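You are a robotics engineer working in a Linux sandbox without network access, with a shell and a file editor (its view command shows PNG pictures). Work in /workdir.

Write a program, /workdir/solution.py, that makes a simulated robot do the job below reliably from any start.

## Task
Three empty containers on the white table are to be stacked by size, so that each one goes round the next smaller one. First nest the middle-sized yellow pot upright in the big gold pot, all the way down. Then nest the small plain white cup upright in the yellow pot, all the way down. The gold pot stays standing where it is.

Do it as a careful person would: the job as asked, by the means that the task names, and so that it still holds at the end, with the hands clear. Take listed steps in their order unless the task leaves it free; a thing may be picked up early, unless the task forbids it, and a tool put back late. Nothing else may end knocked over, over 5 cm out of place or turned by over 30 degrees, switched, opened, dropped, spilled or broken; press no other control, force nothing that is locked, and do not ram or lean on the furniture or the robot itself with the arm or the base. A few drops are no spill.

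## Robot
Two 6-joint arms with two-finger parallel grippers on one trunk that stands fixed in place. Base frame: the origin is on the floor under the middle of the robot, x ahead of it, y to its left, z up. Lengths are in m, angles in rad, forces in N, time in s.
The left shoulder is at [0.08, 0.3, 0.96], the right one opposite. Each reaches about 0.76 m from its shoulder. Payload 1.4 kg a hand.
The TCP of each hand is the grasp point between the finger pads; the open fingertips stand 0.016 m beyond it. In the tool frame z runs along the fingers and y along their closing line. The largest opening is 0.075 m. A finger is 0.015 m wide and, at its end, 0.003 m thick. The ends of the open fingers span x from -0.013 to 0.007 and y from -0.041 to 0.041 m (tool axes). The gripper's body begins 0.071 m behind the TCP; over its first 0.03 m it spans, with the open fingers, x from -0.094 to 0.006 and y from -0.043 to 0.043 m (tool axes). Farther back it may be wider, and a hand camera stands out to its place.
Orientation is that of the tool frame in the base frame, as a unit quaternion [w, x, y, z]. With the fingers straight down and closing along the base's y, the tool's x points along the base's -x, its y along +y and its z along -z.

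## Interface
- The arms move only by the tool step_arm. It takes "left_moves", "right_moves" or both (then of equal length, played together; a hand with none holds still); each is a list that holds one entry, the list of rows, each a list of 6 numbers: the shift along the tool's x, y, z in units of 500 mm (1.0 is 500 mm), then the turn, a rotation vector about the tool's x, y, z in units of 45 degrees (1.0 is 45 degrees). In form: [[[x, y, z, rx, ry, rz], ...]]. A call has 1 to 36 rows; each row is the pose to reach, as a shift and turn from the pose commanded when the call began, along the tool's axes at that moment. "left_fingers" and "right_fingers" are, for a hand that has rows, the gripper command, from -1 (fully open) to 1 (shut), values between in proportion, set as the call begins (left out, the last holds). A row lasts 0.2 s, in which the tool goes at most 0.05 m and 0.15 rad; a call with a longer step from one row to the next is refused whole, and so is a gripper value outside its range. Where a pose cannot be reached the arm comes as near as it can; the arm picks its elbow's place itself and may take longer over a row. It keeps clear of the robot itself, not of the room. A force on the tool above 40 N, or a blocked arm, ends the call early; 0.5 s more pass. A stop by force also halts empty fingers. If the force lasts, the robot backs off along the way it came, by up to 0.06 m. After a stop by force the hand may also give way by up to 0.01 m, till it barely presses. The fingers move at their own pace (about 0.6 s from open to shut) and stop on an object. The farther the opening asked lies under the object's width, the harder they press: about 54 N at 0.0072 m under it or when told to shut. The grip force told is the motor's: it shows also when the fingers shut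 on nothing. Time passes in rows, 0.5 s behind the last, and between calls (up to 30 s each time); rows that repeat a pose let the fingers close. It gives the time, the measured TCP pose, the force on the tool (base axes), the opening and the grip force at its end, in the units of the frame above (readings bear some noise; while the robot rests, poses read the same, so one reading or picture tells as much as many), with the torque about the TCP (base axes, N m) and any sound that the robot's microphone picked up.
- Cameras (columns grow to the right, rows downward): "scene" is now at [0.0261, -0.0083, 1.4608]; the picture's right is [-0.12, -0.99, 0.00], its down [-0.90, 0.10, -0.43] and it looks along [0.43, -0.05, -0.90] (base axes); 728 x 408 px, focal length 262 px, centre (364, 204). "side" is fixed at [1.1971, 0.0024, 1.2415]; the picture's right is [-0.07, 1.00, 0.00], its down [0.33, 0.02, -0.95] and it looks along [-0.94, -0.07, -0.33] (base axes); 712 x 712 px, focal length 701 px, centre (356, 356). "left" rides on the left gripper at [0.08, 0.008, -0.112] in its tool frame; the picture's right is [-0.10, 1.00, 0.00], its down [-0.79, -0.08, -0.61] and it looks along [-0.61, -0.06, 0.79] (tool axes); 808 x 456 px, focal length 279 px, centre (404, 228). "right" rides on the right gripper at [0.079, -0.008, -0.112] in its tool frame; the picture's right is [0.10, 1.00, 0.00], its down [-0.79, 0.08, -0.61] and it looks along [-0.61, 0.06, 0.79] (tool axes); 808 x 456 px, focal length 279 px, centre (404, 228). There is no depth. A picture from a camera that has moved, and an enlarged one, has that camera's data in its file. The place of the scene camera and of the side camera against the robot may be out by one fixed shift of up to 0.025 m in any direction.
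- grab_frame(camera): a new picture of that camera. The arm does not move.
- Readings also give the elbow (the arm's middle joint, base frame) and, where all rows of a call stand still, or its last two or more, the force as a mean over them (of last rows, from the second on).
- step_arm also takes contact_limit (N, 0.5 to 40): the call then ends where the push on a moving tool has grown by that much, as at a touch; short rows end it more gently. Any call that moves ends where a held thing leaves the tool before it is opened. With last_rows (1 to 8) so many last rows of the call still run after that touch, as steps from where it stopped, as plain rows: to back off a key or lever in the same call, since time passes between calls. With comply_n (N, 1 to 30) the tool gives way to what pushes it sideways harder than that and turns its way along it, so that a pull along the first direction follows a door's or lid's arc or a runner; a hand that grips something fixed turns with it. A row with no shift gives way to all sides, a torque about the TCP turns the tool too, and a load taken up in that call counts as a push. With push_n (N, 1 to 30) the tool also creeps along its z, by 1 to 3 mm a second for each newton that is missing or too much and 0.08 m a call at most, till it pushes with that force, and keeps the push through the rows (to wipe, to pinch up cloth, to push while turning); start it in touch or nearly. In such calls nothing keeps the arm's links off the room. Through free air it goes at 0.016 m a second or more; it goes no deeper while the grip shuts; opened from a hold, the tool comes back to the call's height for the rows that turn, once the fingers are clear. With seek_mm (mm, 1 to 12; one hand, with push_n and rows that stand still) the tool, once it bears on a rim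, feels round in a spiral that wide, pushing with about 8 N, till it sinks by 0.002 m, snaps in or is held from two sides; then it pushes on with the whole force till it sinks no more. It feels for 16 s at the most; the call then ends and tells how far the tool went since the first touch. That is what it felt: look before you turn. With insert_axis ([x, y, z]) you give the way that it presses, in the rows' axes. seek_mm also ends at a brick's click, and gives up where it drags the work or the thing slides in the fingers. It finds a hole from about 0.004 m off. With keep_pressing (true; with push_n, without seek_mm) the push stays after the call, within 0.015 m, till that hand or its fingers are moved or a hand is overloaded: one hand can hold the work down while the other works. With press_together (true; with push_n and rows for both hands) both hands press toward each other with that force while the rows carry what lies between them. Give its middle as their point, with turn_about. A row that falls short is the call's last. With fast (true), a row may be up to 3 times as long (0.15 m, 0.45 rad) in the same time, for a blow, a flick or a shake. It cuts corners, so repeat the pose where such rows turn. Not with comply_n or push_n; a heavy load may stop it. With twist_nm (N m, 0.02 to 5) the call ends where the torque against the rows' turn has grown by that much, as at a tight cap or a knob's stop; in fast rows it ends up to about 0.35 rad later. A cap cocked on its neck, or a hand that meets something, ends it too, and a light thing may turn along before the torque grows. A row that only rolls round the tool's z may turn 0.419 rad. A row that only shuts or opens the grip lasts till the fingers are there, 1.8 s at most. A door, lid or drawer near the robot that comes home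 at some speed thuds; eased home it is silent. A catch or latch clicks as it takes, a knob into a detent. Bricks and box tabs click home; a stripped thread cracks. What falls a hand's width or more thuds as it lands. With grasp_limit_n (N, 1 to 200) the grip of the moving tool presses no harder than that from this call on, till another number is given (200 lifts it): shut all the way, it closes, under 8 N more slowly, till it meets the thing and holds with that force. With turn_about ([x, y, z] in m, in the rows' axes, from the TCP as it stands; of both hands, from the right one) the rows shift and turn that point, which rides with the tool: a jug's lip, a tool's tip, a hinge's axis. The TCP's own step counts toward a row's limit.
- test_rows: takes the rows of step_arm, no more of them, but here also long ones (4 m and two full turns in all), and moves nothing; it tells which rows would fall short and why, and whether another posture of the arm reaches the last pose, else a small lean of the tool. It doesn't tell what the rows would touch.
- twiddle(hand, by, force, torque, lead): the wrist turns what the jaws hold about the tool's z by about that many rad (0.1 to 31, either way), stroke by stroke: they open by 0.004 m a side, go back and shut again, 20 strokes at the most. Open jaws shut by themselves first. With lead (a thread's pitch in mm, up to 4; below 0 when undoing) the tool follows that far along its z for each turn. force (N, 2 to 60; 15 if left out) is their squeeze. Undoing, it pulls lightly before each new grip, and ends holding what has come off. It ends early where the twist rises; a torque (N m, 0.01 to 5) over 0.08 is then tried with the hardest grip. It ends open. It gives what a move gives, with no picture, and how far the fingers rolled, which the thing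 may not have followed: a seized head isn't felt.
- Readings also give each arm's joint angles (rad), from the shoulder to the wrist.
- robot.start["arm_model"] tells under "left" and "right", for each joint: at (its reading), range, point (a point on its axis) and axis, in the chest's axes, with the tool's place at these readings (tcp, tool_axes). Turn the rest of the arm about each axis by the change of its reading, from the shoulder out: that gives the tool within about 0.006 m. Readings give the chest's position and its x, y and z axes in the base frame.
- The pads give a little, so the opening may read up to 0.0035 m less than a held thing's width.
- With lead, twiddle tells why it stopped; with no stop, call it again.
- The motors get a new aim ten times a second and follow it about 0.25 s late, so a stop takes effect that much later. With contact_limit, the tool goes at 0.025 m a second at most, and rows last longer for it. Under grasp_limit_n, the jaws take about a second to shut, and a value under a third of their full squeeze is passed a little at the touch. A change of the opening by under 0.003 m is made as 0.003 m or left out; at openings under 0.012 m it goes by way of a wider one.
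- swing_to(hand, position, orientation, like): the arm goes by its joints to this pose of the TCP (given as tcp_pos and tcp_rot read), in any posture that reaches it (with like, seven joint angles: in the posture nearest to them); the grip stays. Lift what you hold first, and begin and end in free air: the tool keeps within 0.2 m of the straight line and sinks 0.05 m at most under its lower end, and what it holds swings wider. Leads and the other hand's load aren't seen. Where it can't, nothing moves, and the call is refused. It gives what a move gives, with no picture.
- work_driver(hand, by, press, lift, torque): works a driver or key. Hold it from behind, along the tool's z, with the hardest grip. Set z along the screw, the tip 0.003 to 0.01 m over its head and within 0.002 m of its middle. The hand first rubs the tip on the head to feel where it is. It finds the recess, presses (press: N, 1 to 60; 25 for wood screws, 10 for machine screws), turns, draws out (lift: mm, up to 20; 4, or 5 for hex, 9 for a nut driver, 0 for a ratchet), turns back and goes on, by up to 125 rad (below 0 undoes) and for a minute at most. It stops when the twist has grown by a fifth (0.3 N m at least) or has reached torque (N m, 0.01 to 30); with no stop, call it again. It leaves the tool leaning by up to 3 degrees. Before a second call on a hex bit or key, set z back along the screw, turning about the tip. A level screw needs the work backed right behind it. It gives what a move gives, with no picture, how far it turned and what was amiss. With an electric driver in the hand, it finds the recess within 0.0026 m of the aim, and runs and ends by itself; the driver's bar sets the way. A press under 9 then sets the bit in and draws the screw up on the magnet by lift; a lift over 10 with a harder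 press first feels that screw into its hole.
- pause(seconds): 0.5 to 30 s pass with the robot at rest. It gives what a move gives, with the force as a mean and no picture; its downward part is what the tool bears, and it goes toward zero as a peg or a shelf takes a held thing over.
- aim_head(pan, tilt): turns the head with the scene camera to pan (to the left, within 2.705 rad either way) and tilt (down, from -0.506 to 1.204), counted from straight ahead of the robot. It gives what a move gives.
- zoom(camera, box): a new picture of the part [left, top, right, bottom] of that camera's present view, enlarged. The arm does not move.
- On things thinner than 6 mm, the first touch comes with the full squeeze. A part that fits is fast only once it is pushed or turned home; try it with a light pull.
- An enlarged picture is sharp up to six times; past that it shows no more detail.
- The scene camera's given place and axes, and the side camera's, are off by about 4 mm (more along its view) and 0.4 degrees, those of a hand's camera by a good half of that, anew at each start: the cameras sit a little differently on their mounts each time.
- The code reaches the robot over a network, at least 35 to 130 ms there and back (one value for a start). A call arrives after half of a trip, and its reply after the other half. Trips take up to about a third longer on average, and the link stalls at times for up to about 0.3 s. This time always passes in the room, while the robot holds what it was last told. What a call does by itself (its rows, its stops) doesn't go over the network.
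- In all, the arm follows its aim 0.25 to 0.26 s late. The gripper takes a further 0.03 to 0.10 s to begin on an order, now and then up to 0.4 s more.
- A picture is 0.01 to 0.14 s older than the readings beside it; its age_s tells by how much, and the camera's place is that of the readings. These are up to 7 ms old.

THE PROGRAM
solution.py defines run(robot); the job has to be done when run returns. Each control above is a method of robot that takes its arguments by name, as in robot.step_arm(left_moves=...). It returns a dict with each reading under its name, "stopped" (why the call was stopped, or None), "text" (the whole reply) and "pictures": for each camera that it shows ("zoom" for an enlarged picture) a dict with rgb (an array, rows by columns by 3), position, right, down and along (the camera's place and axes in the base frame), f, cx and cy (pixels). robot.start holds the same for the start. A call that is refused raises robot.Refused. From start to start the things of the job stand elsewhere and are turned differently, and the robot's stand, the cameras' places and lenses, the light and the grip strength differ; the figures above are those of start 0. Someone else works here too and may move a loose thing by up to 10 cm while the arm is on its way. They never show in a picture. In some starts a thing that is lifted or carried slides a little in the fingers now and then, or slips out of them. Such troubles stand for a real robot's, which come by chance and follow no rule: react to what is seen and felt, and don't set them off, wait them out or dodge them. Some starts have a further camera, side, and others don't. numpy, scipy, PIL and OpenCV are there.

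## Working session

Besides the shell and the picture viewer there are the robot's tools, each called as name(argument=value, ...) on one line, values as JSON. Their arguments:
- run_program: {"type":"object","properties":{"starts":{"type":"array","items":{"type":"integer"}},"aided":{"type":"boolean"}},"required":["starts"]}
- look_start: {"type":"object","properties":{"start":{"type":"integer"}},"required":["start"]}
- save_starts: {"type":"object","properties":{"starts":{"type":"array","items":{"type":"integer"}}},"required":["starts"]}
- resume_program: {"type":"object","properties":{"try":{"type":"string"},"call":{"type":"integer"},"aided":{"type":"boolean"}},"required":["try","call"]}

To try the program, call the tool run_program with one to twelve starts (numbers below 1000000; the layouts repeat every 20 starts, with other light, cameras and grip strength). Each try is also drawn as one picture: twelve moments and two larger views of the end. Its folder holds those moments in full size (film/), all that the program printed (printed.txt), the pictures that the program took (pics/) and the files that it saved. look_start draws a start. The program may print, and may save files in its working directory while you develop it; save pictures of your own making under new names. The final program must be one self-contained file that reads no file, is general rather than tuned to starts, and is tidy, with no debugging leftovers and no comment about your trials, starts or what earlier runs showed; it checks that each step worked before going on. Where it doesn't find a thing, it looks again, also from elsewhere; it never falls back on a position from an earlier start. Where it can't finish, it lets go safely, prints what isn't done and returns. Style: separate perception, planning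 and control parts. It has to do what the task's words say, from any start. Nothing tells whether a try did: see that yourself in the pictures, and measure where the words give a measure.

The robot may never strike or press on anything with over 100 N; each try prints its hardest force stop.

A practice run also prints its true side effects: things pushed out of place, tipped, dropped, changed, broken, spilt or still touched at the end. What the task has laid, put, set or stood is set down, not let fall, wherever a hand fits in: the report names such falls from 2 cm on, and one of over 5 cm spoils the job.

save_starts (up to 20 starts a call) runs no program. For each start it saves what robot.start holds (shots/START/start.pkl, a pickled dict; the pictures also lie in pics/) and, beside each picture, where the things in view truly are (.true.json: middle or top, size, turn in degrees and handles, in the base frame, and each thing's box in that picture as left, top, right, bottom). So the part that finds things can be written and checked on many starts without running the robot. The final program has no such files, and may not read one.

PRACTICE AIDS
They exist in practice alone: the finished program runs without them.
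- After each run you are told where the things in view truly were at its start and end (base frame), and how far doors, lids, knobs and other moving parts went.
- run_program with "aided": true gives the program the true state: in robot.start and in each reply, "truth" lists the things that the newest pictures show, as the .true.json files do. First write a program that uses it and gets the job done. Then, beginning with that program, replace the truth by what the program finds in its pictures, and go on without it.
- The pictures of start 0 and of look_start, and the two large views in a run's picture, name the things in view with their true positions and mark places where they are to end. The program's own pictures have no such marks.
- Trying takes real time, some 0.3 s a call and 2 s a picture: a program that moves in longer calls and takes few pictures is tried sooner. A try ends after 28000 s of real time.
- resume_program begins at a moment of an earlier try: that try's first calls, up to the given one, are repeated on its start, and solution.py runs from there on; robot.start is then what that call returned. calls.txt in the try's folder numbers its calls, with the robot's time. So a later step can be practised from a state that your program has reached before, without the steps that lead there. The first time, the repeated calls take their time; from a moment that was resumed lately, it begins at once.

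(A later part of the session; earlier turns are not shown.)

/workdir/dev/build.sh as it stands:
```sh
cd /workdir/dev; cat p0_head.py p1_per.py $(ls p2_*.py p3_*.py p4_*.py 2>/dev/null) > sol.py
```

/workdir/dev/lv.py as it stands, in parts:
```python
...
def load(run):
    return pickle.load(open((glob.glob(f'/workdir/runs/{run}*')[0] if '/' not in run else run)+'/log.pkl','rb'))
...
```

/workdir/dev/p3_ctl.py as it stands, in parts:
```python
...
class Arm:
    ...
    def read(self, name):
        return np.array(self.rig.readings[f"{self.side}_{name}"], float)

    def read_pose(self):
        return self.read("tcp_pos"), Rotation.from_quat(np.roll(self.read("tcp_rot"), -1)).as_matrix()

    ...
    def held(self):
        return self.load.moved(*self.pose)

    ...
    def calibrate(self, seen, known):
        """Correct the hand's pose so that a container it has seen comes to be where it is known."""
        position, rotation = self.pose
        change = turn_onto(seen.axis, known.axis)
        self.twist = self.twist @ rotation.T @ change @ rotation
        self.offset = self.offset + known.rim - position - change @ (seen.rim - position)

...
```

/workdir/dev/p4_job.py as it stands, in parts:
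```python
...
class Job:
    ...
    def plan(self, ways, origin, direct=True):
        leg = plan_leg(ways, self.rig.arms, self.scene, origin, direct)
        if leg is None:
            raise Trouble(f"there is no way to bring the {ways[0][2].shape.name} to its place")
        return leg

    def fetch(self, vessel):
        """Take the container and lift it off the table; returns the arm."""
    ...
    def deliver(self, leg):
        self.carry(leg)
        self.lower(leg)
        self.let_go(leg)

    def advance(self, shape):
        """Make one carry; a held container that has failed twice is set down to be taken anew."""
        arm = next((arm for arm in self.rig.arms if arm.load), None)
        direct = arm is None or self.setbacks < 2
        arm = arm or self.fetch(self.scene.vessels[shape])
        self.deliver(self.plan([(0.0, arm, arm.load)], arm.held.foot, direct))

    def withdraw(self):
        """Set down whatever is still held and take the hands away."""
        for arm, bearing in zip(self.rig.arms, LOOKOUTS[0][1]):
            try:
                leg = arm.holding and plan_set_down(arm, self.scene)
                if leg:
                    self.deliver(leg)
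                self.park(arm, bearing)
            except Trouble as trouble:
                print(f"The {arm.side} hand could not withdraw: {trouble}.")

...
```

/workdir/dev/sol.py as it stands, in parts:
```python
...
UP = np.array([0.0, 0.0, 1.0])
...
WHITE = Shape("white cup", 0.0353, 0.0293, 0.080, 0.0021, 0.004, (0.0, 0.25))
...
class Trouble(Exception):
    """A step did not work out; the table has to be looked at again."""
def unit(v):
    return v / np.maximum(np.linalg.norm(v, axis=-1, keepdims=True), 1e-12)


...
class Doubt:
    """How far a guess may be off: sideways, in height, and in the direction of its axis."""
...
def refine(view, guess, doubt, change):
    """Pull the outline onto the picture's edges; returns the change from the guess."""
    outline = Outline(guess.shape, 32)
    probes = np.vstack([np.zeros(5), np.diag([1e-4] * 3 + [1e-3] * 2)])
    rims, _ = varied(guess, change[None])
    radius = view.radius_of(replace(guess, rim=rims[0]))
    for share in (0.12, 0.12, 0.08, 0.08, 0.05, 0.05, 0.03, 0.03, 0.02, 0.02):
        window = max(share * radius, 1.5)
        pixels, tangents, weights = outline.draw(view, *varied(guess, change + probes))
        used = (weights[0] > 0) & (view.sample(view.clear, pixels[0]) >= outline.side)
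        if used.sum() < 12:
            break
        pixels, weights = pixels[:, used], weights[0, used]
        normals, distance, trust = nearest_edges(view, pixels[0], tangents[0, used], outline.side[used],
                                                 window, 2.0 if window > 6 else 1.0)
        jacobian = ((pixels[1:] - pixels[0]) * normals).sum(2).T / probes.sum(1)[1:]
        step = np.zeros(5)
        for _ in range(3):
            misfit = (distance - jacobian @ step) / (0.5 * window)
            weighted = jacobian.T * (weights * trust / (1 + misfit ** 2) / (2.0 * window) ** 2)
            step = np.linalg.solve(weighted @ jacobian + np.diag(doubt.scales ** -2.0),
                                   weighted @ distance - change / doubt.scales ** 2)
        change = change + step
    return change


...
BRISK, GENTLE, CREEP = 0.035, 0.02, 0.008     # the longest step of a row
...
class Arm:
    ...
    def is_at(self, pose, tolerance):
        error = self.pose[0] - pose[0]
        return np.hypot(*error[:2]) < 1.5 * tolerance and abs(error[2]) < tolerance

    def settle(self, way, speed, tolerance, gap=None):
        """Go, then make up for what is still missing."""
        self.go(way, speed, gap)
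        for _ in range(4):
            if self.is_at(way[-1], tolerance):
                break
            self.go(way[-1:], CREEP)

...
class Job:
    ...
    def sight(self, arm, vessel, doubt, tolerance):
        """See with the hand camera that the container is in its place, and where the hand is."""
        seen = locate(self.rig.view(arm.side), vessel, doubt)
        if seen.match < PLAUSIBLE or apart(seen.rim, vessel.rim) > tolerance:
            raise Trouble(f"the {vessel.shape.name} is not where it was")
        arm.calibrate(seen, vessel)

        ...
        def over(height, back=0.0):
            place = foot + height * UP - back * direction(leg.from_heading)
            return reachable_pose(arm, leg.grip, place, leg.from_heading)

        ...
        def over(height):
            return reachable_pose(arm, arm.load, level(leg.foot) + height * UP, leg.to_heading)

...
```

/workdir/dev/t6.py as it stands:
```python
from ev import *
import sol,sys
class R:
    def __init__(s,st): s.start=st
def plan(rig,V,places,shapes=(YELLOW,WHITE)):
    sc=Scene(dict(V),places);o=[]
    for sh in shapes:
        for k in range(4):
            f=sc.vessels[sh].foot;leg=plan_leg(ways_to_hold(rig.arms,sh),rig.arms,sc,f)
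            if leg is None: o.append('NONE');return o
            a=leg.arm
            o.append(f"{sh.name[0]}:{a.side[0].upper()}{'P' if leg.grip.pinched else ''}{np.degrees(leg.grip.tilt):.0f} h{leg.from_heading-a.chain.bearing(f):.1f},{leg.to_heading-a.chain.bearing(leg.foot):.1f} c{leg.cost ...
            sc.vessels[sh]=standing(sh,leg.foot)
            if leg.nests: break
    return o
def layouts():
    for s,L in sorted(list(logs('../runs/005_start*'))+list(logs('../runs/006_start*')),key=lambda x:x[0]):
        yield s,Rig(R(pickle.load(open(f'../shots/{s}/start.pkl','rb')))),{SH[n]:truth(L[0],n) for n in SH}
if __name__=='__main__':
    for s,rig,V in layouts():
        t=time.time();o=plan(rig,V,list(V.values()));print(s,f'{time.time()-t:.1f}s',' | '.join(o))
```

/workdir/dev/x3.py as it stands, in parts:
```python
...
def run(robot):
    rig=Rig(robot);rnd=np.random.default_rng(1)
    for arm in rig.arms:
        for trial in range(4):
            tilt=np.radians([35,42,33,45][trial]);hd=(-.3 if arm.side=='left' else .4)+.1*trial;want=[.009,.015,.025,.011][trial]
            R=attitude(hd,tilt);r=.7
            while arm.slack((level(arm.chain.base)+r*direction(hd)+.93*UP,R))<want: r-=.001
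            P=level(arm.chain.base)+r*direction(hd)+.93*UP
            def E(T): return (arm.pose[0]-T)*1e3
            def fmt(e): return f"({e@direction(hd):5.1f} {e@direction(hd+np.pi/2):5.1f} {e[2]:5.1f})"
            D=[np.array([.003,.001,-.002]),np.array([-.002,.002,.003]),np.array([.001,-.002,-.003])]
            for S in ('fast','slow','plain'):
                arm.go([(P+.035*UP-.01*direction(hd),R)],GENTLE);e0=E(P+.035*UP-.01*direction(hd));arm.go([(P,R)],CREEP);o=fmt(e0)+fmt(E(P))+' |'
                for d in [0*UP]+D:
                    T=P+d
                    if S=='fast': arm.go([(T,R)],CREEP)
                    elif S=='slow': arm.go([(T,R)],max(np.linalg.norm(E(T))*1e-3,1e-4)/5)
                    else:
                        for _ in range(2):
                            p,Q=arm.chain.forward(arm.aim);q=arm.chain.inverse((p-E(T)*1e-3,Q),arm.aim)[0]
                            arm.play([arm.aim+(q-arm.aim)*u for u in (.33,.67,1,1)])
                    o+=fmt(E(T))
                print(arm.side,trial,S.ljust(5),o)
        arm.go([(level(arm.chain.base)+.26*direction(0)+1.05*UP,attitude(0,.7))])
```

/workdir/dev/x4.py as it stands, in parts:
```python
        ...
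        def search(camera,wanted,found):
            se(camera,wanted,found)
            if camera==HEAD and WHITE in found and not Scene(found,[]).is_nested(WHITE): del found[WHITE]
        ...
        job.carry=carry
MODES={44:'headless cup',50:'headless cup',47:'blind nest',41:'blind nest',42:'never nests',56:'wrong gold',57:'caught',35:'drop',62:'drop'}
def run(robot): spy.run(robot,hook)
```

```bash
cd /workdir/dev; cat > t25.py <<'E'
from t6 import *
s,rig,V=next(layouts());a=rig.arms[0];r=np.random.default_rng(0);v=V[WHITE]
for i in range(1,41):
    a.calibrate(replace(v,axis=unit(UP+.01*r.normal(size=3))),v)
    if i%5==0 or i>29 and i<34: print(i,f'{np.abs(a.twist@a.twist.T-np.eye(3)).max():.0e}',end='; ')
E
python t25.py 2>&1 | tail -3; echo; grep -c "sight\|watch_load\|watch_nesting white\|watch_nesting yellow" ../runs/019_start42/dbg.txt
python - <<'E'
p=open('p3_ctl.py').read()
p=p.replace("self.twist = self.twist @ rotation.T @ change @ rotation","self.twist = self.read_pose()[1].T @ change @ rotation")
open('p3_ctl.py','w').write(p)
p=open('p4_job.py').read()
old=p[p.index('    def advance('):p.index('    def withdraw(')]
new='''    def advance(self, shape):
        """Make one carry; what is held out of turn, or has failed twice, is set down first."""
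        arm = next((arm for arm in self.rig.arms if arm.load), None)
        direct = arm is None or (arm.load.shape == shape and self.setbacks < 2)
        arm = arm or self.fetch(self.scene.vessels[shape])
        self.deliver(self.plan([(0.0, arm, arm.load)], arm.held.foot, direct))

'''
open('p4_job.py','w').write(p.replace(old,new))
E
bash build.sh; python t25.py
```

```text
/workdir/dev/sol.py:875: RuntimeWarning: invalid value encountered in matmul
  self.twist = self.twist @ rotation.T @ change @ rotation
5 1e-13; 10 4e-11; 15 9e-09; 20 2e-06; 25 5e-04; 30 1e-01; 31 5e-01; 32 2e+00; 33 3e+01; 35 2e+13; 40 nan; 
35
5 6e-15; 10 1e-14; 15 2e-14; 20 2e-14; 25 3e-14; 30 3e-14; 31 3e-14; 32 3e-14; 33 3e-14; 35 4e-14; 40 4e-14; 
```

```bash
cd /workdir/dev; python - <<'E'
import glob,re,numpy as np
np.set_printoptions(precision=0,suppress=True)
B=np.array([[60,300],[60,-300]])
for d in sorted(glob.glob('../runs/01[014789]_*')):
    last={}
    try: L=open(d+'/dbg.txt').read().split('\n')
    except: continue
    for l in L:
        m=re.search(r'(fetch/sight|find_standing) (white cup|yellow pot|gold pot) .*true \[\s*(-?\d+)\.\s+(-?\d+)\.\] z(\d+)',l)
        if 'carry' in l: last={}
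        if m:
            p=np.array([float(m[3]),float(m[4])]);q=last.get(m[2])
            if q is not None and np.linalg.norm(p-q)>15: print(d[-11:],m[2],q,'->',p,'moved',round(np.linalg.norm(p-q)),'r',np.linalg.norm(B-q,axis=1),'->',np.linalg.norm(B-p,axis=1))
            last[m[2]]=p
E
```

```text
/010_start0 white cup [424. 256.] -> [487.   0.] moved 264 r [367. 665.] -> [522. 522.]
/010_start1 white cup [644. 164.] -> [583.  30.] moved 147 r [600. 746.] -> [589. 618.]
/010_start3 white cup [562. 390.] -> [561. 290.] moved 100 r [510. 853.] -> [501. 774.]
/010_start3 white cup [561. 290.] -> [560.  45.] moved 245 r [501. 774.] -> [561. 607.]
011_start11 white cup [581. 320.] -> [513.   7.] moved 320 r [521. 810.] -> [539. 547.]
011_start12 yellow pot [615.  29.] -> [490.  12.] moved 126 r [618. 645.] -> [518. 531.]
011_start12 white cup [500. 239.] -> [506. 315.] moved 76 r [444. 696.] -> [446. 760.]
011_start12 white cup [506. 315.] -> [531.  18.] moved 298 r [446. 760.] -> [549. 568.]
011_start14 white cup [453. 335.] -> [534.  64.] moved 283 r [395. 747.] -> [530. 598.]
011_start14 white cup [534.  64.] -> [606.  56.] moved 72 r [530. 598.] -> [598. 652.]
011_start14 white cup [606.  56.] -> [537.  51.] moved 69 r [598. 652.] -> [538. 592.]
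011_start16 white cup [598. 147.] -> [501.  -8.] moved 183 r [559. 699.] -> [538. 529.]
011_start19 yellow pot [633. 171.] -> [528.   5.] moved 196 r [587. 742.] -> [553. 559.]
011_start19 white cup [479. 207.] -> [504. 134.] moved 77 r [429. 658.] -> [474. 621.]
/011_start5 white cup [429. 327.] -> [506.  19.] moved 317 r [370. 728.] -> [527. 548.]
/011_start9 yellow pot [527. 185.] -> [538.  87.] moved 99 r [481. 673.] -> [523. 615.]
/011_start9 white cup [433. 316.] -> [512. 341.] moved 83 r [373. 720.] -> [454. 784.]
/011_start9 white cup [512. 341.] -> [539.  88.] moved 254 r [454. 784.] -> [524. 616.]
014_start24 white cup [231. 489.] -> [190. 551.] moved 74 r [255. 807.] -> [283. 861.]
014_start32 white cup [533.  18.] -> [579.  77.] moved 75 r [551. 570.] -> [565. 641.]
014_start37 white cup [501. 277.] -> [525. 194.] moved 86 r [442. 726.] -> [477. 678.]
017_start40 white cup [424. 256.] -> [472. 201.] moved 73 r [367. 665.] -> [424. 649.]
017_start52 white cup [500. 239.] -> [444. 273.] moved 66 r [444. 696.] -> [385. 690.]
017_start54 white cup [521.  55.] -> [576.  36.] moved 58 r [522. 582.] -> [580. 616.]
017_start61 white cup [644. 164.] -> [635.  85.] moved 80 r [600. 746.] -> [614. 692.]
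017_start66 white cup [540. 271.] -> [494. 316.] moved 64 r [481. 746.] -> [434. 754.]
018_start57 white cup [501. 277.] -> [415. 266.] moved 87 r [442. 726.] -> [357. 668.]
019_start35 white cup [524. 462.] -> [505. 527.] moved 68 r [491. 892.] -> [500. 939.]
019_start41 white cup [583.   0.] -> [623. -32.] moved 51 r [603. 603.] -> [654. 624.]
019_start42 white cup [428. 464.] -> [455. 559.] moved 99 r [403. 848.] -> [472. 945.]
```

```bash
cd /workdir/dev; python - <<'E'
p=open('x4.py').read()
p=p.replace("MODES={44","""    if mode=='give up':
        sol.MOST_SETBACKS=2;lo=job.lower
        def lower(leg):
            if leg.nests: raise Trouble('test')
            lo(leg)
        job.lower=lower
    if mode=='steep':
        sol.PINCH_TILTS=np.radians([70.]);sol.PINCH_COST=.1
MODES={75:'give up',68:'steep',86:'steep',44""")
open('x4.py','w').write(p)
E
```

```text
(no output)
```

run_program(starts=[75,68,86], aided=true)

```text
start 75: the program ran to its end; ended at 77 s after 35 calls; force stops 0; side effects: none; picture: runs/020_start75/film.png
truly, at the start (base frame, m): marker pot middle [0.483, 0.222, 0.805], turned 109.0 degrees; pencil pot middle [0.534, 0.026, 0.818], turned 61.0 degrees; mixing cup middle [0.524, 0.462, 0.8], turned 69.0 degrees
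truly, at the end (base frame, m): marker pot middle [0.508, 0.327, 0.805], turned 123.0 degrees; pencil pot middle [0.534, 0.026, 0.818], turned 61.0 degrees; mixing cup middle [0.524, 0.462, 0.8], turned 69.0 degrees
mode give up /workdir/runs/020_start75
[38s #20] Setback: test.
[58s #28] Setback: test.
[77s #35] Not done: the yellow pot was not seen to stand in the gold pot.
[77s #35] Not done: the white cup was not seen to stand in the yellow pot.
real 186s | gold pot true [534.  26.] z760 tilt0 | yellow pot true [508. 327.] z760 tilt0 | white cup true [524. 462.] z760 tilt0

start 68: the program ran to its end; ended at 204 s after 109 calls; force stops 0; side effects: none; picture: runs/020_start68/film.png
truly, at the start (base frame, m): marker pot middle [0.477, 0.017, 0.805], turned 90.0 degrees; pencil pot middle [0.52, -0.176, 0.818], turned -126.0 degrees; mixing cup middle [0.681, 0.103, 0.8], turned -159.0 degrees
truly, at the end (base frame, m): marker pot middle [0.526, -0.177, 0.81], turned 69.0 degrees; pencil pot middle [0.52, -0.176, 0.818], turned -126.0 degrees; mixing cup middle [0.527, -0.177, 0.81], turned 172.0 degrees
mode steep /workdir/runs/020_start68
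[19s #11] Setback: the yellow pot is not where it was.
[86s #45] Setback: the white cup is not where it was.
[204s #109] Done: the white cup stands in the yellow pot, and that in the gold pot.
real 494s | gold pot true [ 520. -176.] z760 tilt0 | yellow pot true [ 526. -177.] z765 tilt0 | white cup true [ 527. -177.] z770 tilt0

start 86: the program ran to its end; ended at 204 s after 104 calls; force stops 0; side effects: none; picture: runs/020_start86/film.png
truly, at the start (base frame, m): marker pot middle [0.687, -0.059, 0.805], turned -166.0 degrees; pencil pot middle [0.518, -0.161, 0.818], turned -40.0 degrees; mixing cup middle [0.54, 0.271, 0.8], turned 3.0 degrees
truly, at the end (base frame, m): marker pot middle [0.52, -0.161, 0.81], turned 153.0 degrees; pencil pot middle [0.518, -0.161, 0.818], turned -40.0 degrees; mixing cup middle [0.521, -0.162, 0.81], turned -41.0 degrees
mode steep /workdir/runs/020_start86
[204s #104] Done: the white cup stands in the yellow pot, and that in the gold pot.
real 532s | gold pot true [ 518. -161.] z760 tilt0 | yellow pot true [ 520. -161.] z765 tilt0 | white cup true [ 521. -162.] z770 tilt0
```

```bash
cd /workdir; grep "PLAN\|sight\|Setback\|lower at\|find_load\|settle" runs/020_start68/dbg.txt | cut -c1-190 | head -64; grep "PLAN" runs/020_start86/dbg.txt
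```

```text
PLAN yellow pot right tilt28 pinchFalse nestsTrue h903 foot[ 532.3 -154.3  763.1] c0.0
  [5] #11 right fetch/sight yellow pot m0.90 d[-20.8 -17.8   6.6] a2.2 mid[471.9  22.5] z766 lean2.2 | true [477.  17.] z760 tilt0
[19s #11] Setback: the yellow pot is not where it was.
PLAN yellow pot right tilt28 pinchFalse nestsTrue h903 foot[ 532.1 -154.2  763.3] c0.0
  [11] #20 right fetch/sight yellow pot m0.90 d[-21.  -17.7   6.7] a2.1 mid[471.9  22.7] z766 lean2.1 | true [477.  17.] z760 tilt0
PLAN yellow pot right tilt28 pinchFalse nestsTrue h903 foot[ 532.1 -154.2  763.3] c0.0
  #21 t36.7 right settle at[492.9  39.3 875.8] err[-0.4  0.5 -0.2] [-0.4 -0.1  0.2] gap0.012 F[0.6 0.5 1.2] off[20.2 20.9 -6.4] tw[ 1.7  0.9 -0.9]
  [12] #22 right fetch/sight yellow pot m0.88 d[ 0.6 -1.2 -0.1] a0.2 mid[493.9  37.7] z759 lean0.2 | true [477.  17.] z760 tilt0
  #23 t39.4 right settle at[492.8  37.5 840.6] err[-0.5 -1.2 -0.4] [0.4 0.2 0.1] gap0.012 F[-0.4  0.7  1.7] off[19.6 22.2 -6.3] tw[ 1.9  1.  -1. ]
  [13] #24 right fetch/sight yellow pot m0.89 d[ 0.2  0.2 -0.2] a0.5 mid[493.7  39.3] z759 lean0.5 | true [477.  17.] z760 tilt0
  #26 t48.1 right settle at[489.9  37.2 861.6] err[-3.3 -1.5 -9.4] [-1.   1.2  0. ] gap0.063 F[ 0.5 -0.1 -4.1] off[19.3 21.9 -6.1] tw[ 2.   1.5 -1. ]
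  #27 t50.0 right settle at[493.6  37.9 870.2] err[ 0.4 -0.8 -0.8] [-0.2  0.2 -0.2] gap0.063 F[-0.5 -0.1 -2.2] off[19.3 21.9 -6.1] tw[ 2.   1.5 -1. ]
  [14] #28 right check_load/find_load yellow pot m0.92 d[ 0.1 -2.1  0.5] a0.3 mid[493.6  36. ] z789 lean0.3 | true [477.  14.] z788 tilt0
  [15] #28 right check_load/find_load yellow pot m0.92 d[-0.  -2.2  0.6] a0.4 mid[493.5  35.9] z789 lean0.3 | true [477.  14.] z788 tilt0
PLAN yellow pot right tilt28 pinchFalse nestsTrue h903 foot[ 532.1 -154.2  763.3] c0.0
  [16] #30 right check_load/find_load yellow pot m0.95 d[-0.3  0.3  0.4] a0.1 mid[ 529.4 -151.9] z905 lean0.7 | true [ 512. -173.] z905 tilt1
  [17] #30 right check_load/find_load yellow pot m0.95 d[-0.4  0.3  0.5] a0.1 mid[ 529.3 -152. ] z905 lean0.7 | true [ 512. -173.] z905 tilt1
  #32 t59.6 right lower at[ 531.9 -153.4  964.7] err[-1.2 -0.8 -1.8] [ 0.   0.1 -0.2] gap0.0635 F[ 1.2  1.1 -0.5] off[15.3 24.4 -5.2] tw[ 2.   0.3 -1.1]
  #34 t62.4 right lower at[ 534.1 -151.9  936.8] err[1.1 0.7 2.3] [ 0.2 -0.1 -0.1] gap0.0635 F[ 0.2 -0.1  0.4] off[14.8 24.9 -3.9] tw[ 1.9  0.1 -1. ]
  #36 t67.7 right lower at[ 538.3 -150.   848.2] err[5.3 2.6 7.7] [ 0.2 -1.1  0.2] gap0.0638 F[ 0.7 -0.1  3.4] off[14.3 24.2 -2.6] tw[ 2.   0.2 -1.1]
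PLAN white cup left tilt70 pinchTrue nestsFalse h789 foot[516.4  24.1 758.6] c0.1
  [28] #45 left fetch/sight white cup m0.90 d[-19.1 -29.5  18.9] a4.1 mid[679.1  93.1] z780 lean4.1 | true [681. 103.] z760 tilt0
[86s #45] Setback: the white cup is not where it was.
PLAN white cup left tilt70 pinchTrue nestsFalse h788 foot[516.4  24.1 757.8] c0.1
  [33] #53 left fetch/sight white cup m0.91 d[-19.1 -29.5  18.5] a4.1 mid[679.   93.1] z779 lean4.1 | true [681. 103.] z760 tilt0
PLAN white cup left tilt70 pinchTrue nestsFalse h788 foot[516.4  24.1 757.8] c0.1
  #54 t106.5 left settle at[687.8  94.5 870.4] err[0.2 0.3 1.6] [ 0.1 -0.1 -0.2] gap0.03 F[-0.3  0.1  2.4] off[ 23.7  25.9 -15.9] tw[-0.6  3.7  1.5]
  [34] #55 left fetch/sight white cup m0.83 d[-0.5 -1.3 -0.2] a0.4 mid[695.1 122.9] z761 lean0.4 | true [681. 103.] z760 tilt0
  #56 t109.2 left settle at[688.5  94.8 837.4] err[0.9 0.5 3.7] [-0.1 -0.5 -0. ] gap0.03 F[-4.7  2.2  2.8] off[ 24.   27.2 -15.9] tw[-0.6  3.4  1.7]
  #57 t110.9 left settle at[689.6  93.8 836.8] err[ 2.  -0.5  3.1] [-0.3 -0.5  0.4] gap0.03 F[-1.9  1.8  3.9] off[ 24.   27.2 -15.9] tw[-0.6  3.4  1.7]
  #58 t112.7 left settle at[689.3  94.1 837.1] err[ 1.7 -0.2  3.4] [-0.2 -0.9  0.1] gap0.03 F[ 4.9 -2.   0.1] off[ 24.   27.2 -15.9] tw[-0.6  3.4  1.7]
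  #59 t114.5 left settle at[689.4  94.9 836.7] err[1.8 0.6 3. ] [-0.3 -0.8  0.1] gap0.03 F[-1.6  1.   1.2] off[ 24.   27.2 -15.9] tw[-0.6  3.4  1.7]
  #60 t116.3 left settle at[688.9  92.1 836.5] err[ 1.3 -2.2  2.8] [-0.4 -0.7 -0.3] gap0.03 F[-1.2  1.7  0.2] off[ 24.   27.2 -15.9] tw[-0.6  3.4  1.7]
  [35] #61 left fetch/sight white cup m0.66 d[-0.2 -1.9 -1.1] a0.4 mid[695.8 122.7] z760 lean0.4 | true [681. 102.] z760 tilt1
  #62 t118.5 left settle at[688.6  94.5 836.7] err[1.  0.2 3. ] [ 0.1 -0.2  0. ] gap0.03 F[-0.6  1.3  3.4] off[ 24.2  29.1 -14.6] tw[-0.5  3.5  1.4]
  [36] #63 left fetch/sight white cup m0.60 d[-0.6  0.  -0.6] a0.4 mid[695.6 124.3] z760 lean0.4 | true [681. 102.] z760 tilt1
  #64 t120.9 left settle at[688.5  93.5 837.7] err[ 0.9 -0.7  4. ] [-0.2 -0.6  0. ] gap0.03 F[2.3 0.  3.4] off[ 24.8  29.  -14.1] tw[-0.6  3.9  1.4]
  #65 t122.7 left settle at[689.   94.7 837.2] err[1.4 0.5 3.5] [-0.3 -0.5  0.1] gap0.03 F[-0.5  0.3  4.4] off[ 24.8  29.  -14.1] tw[-0.6  3.9  1.4]
  #66 t124.5 left settle at[688.3  93.5 837.2] err[ 0.7 -0.7  3.5] [-0.1 -0.5 -0. ] gap0.03 F[1.  0.5 4.1] off[ 24.8  29.  -14.1] tw[-0.6  3.9  1.4]
  #67 t126.3 left settle at[689.5  95.9 836.9] err[1.9 1.7 3.2] [-0.2 -0.5  0. ] gap0.03 F[-1.1 -0.9  3.7] off[ 24.8  29.  -14.1] tw[-0.6  3.9  1.4]
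  #68 t128.1 left settle at[688.2  93.4 836.4] err[ 0.6 -0.8  2.7] [-0.2 -0.4  0.2] gap0.03 F[1.1 0.2 4.9] off[ 24.8  29.  -14.1] tw[-0.6  3.9  1.4]
  [37] #69 left fetch/sight white cup m0.70 d[-0.6 -0.5 -0.8] a0.4 mid[695.5 124. ] z760 lean0.4 | true [680. 101.] z760 tilt2
  #71 t133.8 left settle at[680.5  95.1 840.9] err[ -7.1   0.9 -22.9] [ 1.7  3.6 -0.4] gap0.0083 F[-0.4 -0.2 -0.1] off[ 25.4  29.5 -13.1] tw[-0.5  4.1  1.2]
  #72 t135.6 left settle at[682.6  98.  844.3] err[ -5.    3.8 -19.5] [1.  3.2 0.5] gap0.0077 F[ 3.8 -1.7 -2. ] off[ 25.4  29.5 -13.1] tw[-0.5  4.1  1.2]
  #73 t137.4 left settle at[686.1  91.1 862. ] err[-1.5 -3.1 -1.8] [-0.2  0.4 -0.7] gap0.0077 F[ 3.  -1.  -2.5] off[ 25.4  29.5 -13.1] tw[-0.5  4.1  1.2]
  [38] #74 left check_load/find_load white cup m0.27 d[ 0.7 -1.4 -2.2] a2.4 mid[695.3 118. ] z787 lean2.7 | true [682.  93.] z772 tilt14
  [39] #74 left check_load/find_load white cup m0.73 d[-1.8  0.1 -3.1] a12.7 mid[700.1 116.1] z788 lean12.5 | true [682.  93.] z772 tilt14
PLAN white cup left tilt58 pinchTrue nestsFalse h788 foot[512.4  50.2 757.8] c0.0
  [40] #76 left check_load/find_load white cup m0.82 d[-0.9  0.3  0.6] a0.8 mid[513.8  51. ] z790 lean1.3 | true [497.  30.] z785 tilt3
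  [41] #76 left check_load/find_load white cup m0.85 d[-3.4  2.   1.3] a2.9 mid[512.5  51.8] z791 lean3.4 | true [497.  30.] z785 tilt3
  #78 t146.3 left lower at[502.4  19.4 835.9] err[ 3.2 -3.4  8.8] [-1.  -1.2 -0.2] gap0.0077 F[-2.7  1.6  4.9] off[ 25.4  29.5 -13.1] tw[-0.5  4.1  1.2]
PLAN white cup right tilt28 pinchFalse nestsTrue h903 foot[ 538.6 -153.4  770.7] c0.0
  [48] #88 right fetch/sight white cup m0.86 d[-2.5  1.7  3.5] a1.1 mid[515.4  47.3] z763 lean1.1 | true [501.  23.] z760 tilt0
PLAN white cup right tilt28 pinchFalse nestsTrue h903 foot[ 538.6 -153.4  770.7] c0.0
  #89 t166.5 right settle at[516.1  44.9 866.7] err[-1.1 -0.3 -1. ] [0.1 0.1 0.1] gap0.012 F[0.6 0.3 1.6] off[18.6 23.3 -5.2] tw[ 1.8  1.2 -0.9]
  [49] #90 right fetch/sight white cup m0.86 d[-1.7  3.5  0.5] a0.2 mid[515.6  48.8] z760 lean0.2 | true [501.  23.] z760 tilt0
  #91 t169.2 right settle at[517.1  45.1 833.5] err[-0.1 -0.1  0.7] [-0.1  0.4  0.2] gap0.012 F[-0.6 -2.1  1.2] off[20.4 19.8 -5.6] tw[ 1.8  1.5 -0.9]
  [50] #92 right fetch/sight white cup m0.86 d[-0.5 -0.5  0.2] a0.4 mid[516.9  45. ] z760 lean0.4 | true [501.  23.] z760 tilt0
  #94 t177.9 right settle at[516.8  44.  857.7] err[-0.4 -1.2 -5.1] [-0.5  0.1 -0.1] gap0.0465 F[ 0.8  0.3 -2.7] off[20.8 20.3 -5.8] tw[ 2.   1.9 -1. ]
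  [51] #95 right check_load/find_load white cup m0.95 d[-0.1 -2.7  1.9] a1.1 mid[517.   41.6] z787 lean0.6 | true [500.  19.] z786 tilt1
  [52] #95 right check_load/find_load white cup m0.95 d[-0.2 -2.8  2.1] a1.2 mid[517.   41.6] z787 lean0.7 | true [500.  19.] z786 tilt1
PLAN white cup right tilt27 pinchFalse nestsTrue h903 foot[ 538.6 -153.4  770.7] c0.0
  [53] #97 right check_load/find_load white cup m0.93 d[-0.6  0.4 -0.1] a0.6 mid[ 536.7 -151.9] z904 lean1.1 | true [ 518. -170.] z904 tilt2
  [54] #97 right check_load/find_load white cup m0.93 d[-0.6  0.4 -0. ] a0.6 mid[ 536.7 -151.9] z904 lean1.1 | true [ 518. -170.] z904 tilt2
PLAN yellow pot left tilt70 pinchTrue nestsFalse h788 foot[510.3  33.2 758.2] c0.1
PLAN yellow pot left tilt70 pinchTrue nestsFalse h788 foot[510.3  33.2 758.2] c0.1
PLAN yellow pot left tilt71 pinchTrue nestsFalse h788 foot[510.3  33.2 758.2] c0.0
PLAN yellow pot right tilt28 pinchFalse nestsTrue h903 foot[ 501.  -156.5  763. ] c0.0
PLAN yellow pot right tilt28 pinchFalse nestsTrue h903 foot[ 501.  -156.5  763. ] c0.0
PLAN yellow pot right tilt27 pinchFalse nestsTrue h903 foot[ 501.  -156.5  763. ] c0.0
PLAN white cup left tilt28 pinchFalse nestsFalse h788 foot[499.7  32.9 757.9] c0.0
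PLAN white cup left tilt28 pinchFalse nestsFalse h788 foot[499.7  32.9 757.9] c0.0
PLAN white cup left tilt28 pinchFalse nestsFalse h788 foot[499.7  32.9 757.9] c0.0
PLAN white cup right tilt28 pinchFalse nestsTrue h903 foot[ 505.1 -156.9  768.2] c0.0
PLAN white cup right tilt28 pinchFalse nestsTrue h903 foot[ 505.1 -156.9  768.2] c0.0
PLAN white cup right tilt29 pinchFalse nestsTrue h903 foot[ 505.1 -156.9  768.2] c0.0
```

View /workdir/runs/020_start68/film.png

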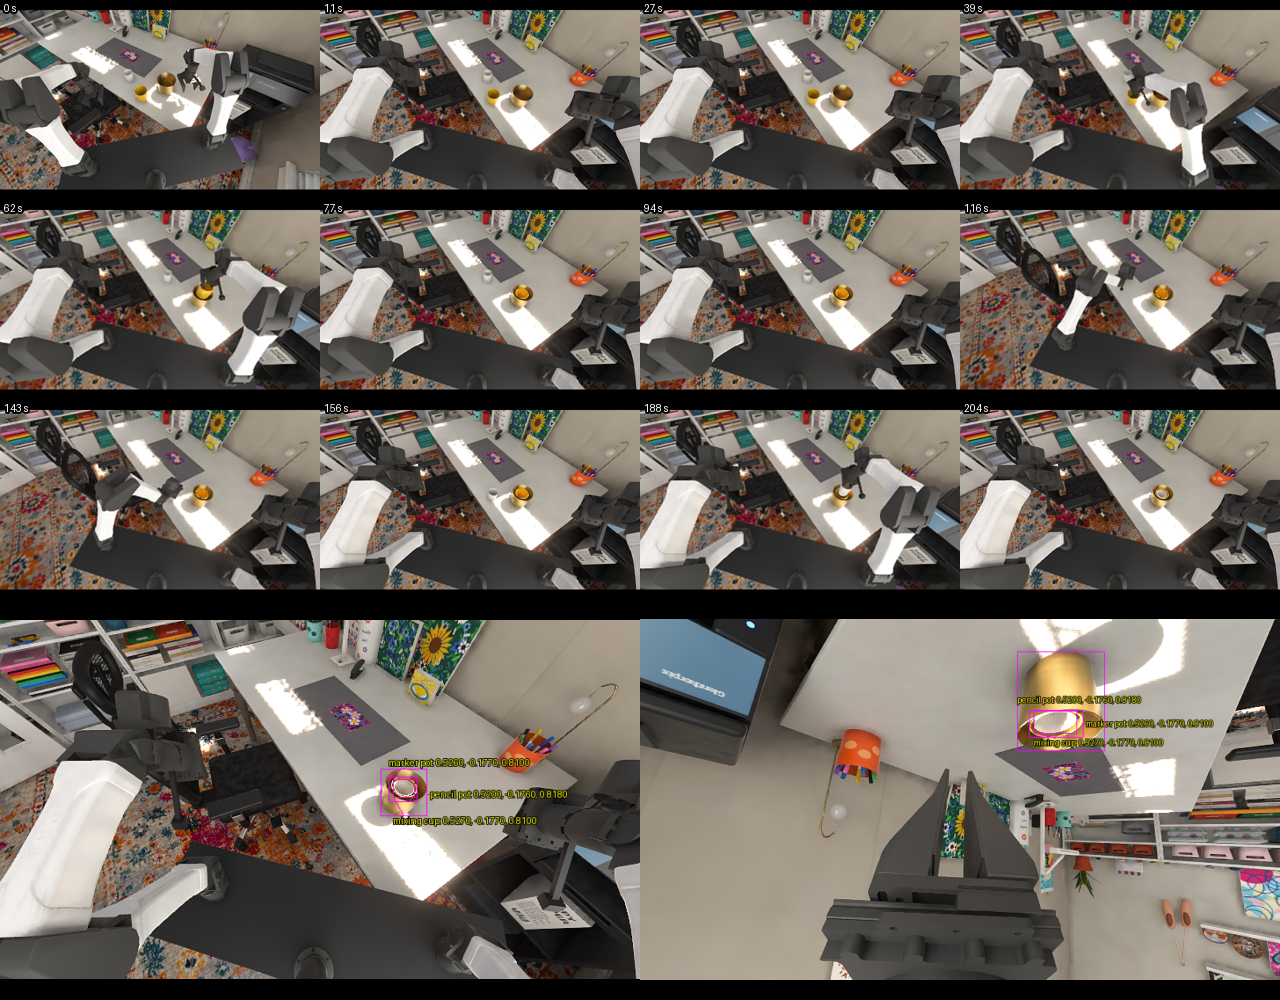

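```bash
cd /workdir/dev; python - <<'E'
p=open('p4_job.py').read()
p=p.replace('''        for _ in range(3):
            arm.settle([over(0.0)], CREEP, 0.003)
            self.sight(arm, vessel, Doubt(0.004, 0.004, 0.025), 0.012)
            if arm.is_at(over(0.0), 0.0035):
''','''        for _ in range(2):
            arm.settle([over(0.0)], CREEP, 0.003)
            self.sight(arm, vessel, Doubt(0.004, 0.004, 0.025), 0.012)
            if arm.is_at(over(0.0), 0.0045):
''')
open('p4_job.py','w').write(p)
E
bash build.sh; python - <<'E'
import ast,re,collections
src=open('sol.py').read();t=ast.parse(src)
defs=set()
for n in ast.walk(t):
    if isinstance(n,(ast.FunctionDef,ast.ClassDef)): defs.add(n.name)
    if isinstance(n,ast.Name) and isinstance(n.ctx,ast.Store): defs.add(n.id)
    if isinstance(n,ast.Attribute) and isinstance(n.ctx,ast.Store): defs.add(n.attr)
    if isinstance(n,ast.alias): defs.add(n.asname or n.name)
    if isinstance(n,ast.arg): defs.add(n.arg)
c=collections.Counter(re.findall(r'\w+',src))
print('once:',[d for d in defs if c[d]<2])
for f in ast.walk(t):
    if isinstance(f,ast.FunctionDef):
        st={n.id for n in ast.walk(f) if isinstance(n,ast.Name) and isinstance(n.ctx,ast.Store)}|{a.arg for a in f.args.args};ld={n.id for n in ast.walk(f) if isinstance(n,ast.Name) and isinstance(n.ctx,ast.Load)}
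        if st-ld-{'_','self'}: print(f.name,st-ld-{'_','self'})
L=src.split('\n');print(len(L),'lines; >100:',sum(len(l)>100 for l in L),'max',max(map(len,L)))
for i,l in enumerate(L,1):
    if len(l)>100: print(i,len(l),l)
E
```

```text
once: []
1248 lines; >100: 19 max 110
120 102         return middle + radius * np.column_stack([np.cos(angles), np.sin(angles)]) @ across(self.axis)
127 102                           self.ring(self.foot - margin * self.axis, self.shape.foot_radius + margin)])
326 101     distance = steps[1:-1][best[1]] + pitch * np.clip((before - after)[best] / (2 * bend), -0.5, 0.5)
361 104         normals, distance, trust = nearest_edges(view, pixels[0], tangents[0, used], outline.side[used],
385 103         spread = np.minimum(0.6 * spread, share * np.array([1.5 * guess.shape.radius] * 3 + [0.6] * 2))
692 110         corners = [level(first.foot) - (first.shape.foot_radius - shape.foot_radius) * unit(level(first.foot))
701 101     """One carry by one arm, at a height: into the next container if `nests`, else onto the table."""
721 105                for pose in straight_way(leg.arm, leg.grip, start, end, leg.from_heading, leg.to_heading))
725 103     """(Foot, cost, heading) for putting the container into the next one, a little on the near side."""
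746 101         taking, start = (0.0, arm.heading) if grip is arm.load else stance(arm, grip, origin, others)
747 104         leg = Leg(arm, grip, start, end, scene.clear_height, foot, spot is None, cost + effort + taking)
813 102         return self.read("tcp_pos"), Rotation.from_quat(np.roll(self.read("tcp_rot"), -1)).as_matrix()
880 107         self.load = replace(self.load, rim=rotation.T @ (seen.rim - position), axis=rotation.T @ seen.axis)
919 103             self.lead = np.where(sliding, self.lead, np.clip(self.aim - measured, -FRICTION, FRICTION))
1052 105             seen, view = find_standing(overview, partial(self.rig.close_up, camera), shape, table, doubt)
1063 101         wanted, found, looks = [shape for shape in (GOLD, YELLOW, WHITE) if shape not in held], {}, 0
1074 105             raise Trouble("cannot find the " + " or the ".join(s.name for s in wanted if s not in found))
1163 107             way += straight_way(arm, arm.load, above, leg.foot + LIFT * UP, leg.to_heading, leg.to_heading)
1200 106             arm.go([tool_pose(grip, leg.foot, leg.to_heading, 2 * SEAT_LEAN), down], CREEP, touching=True)
```

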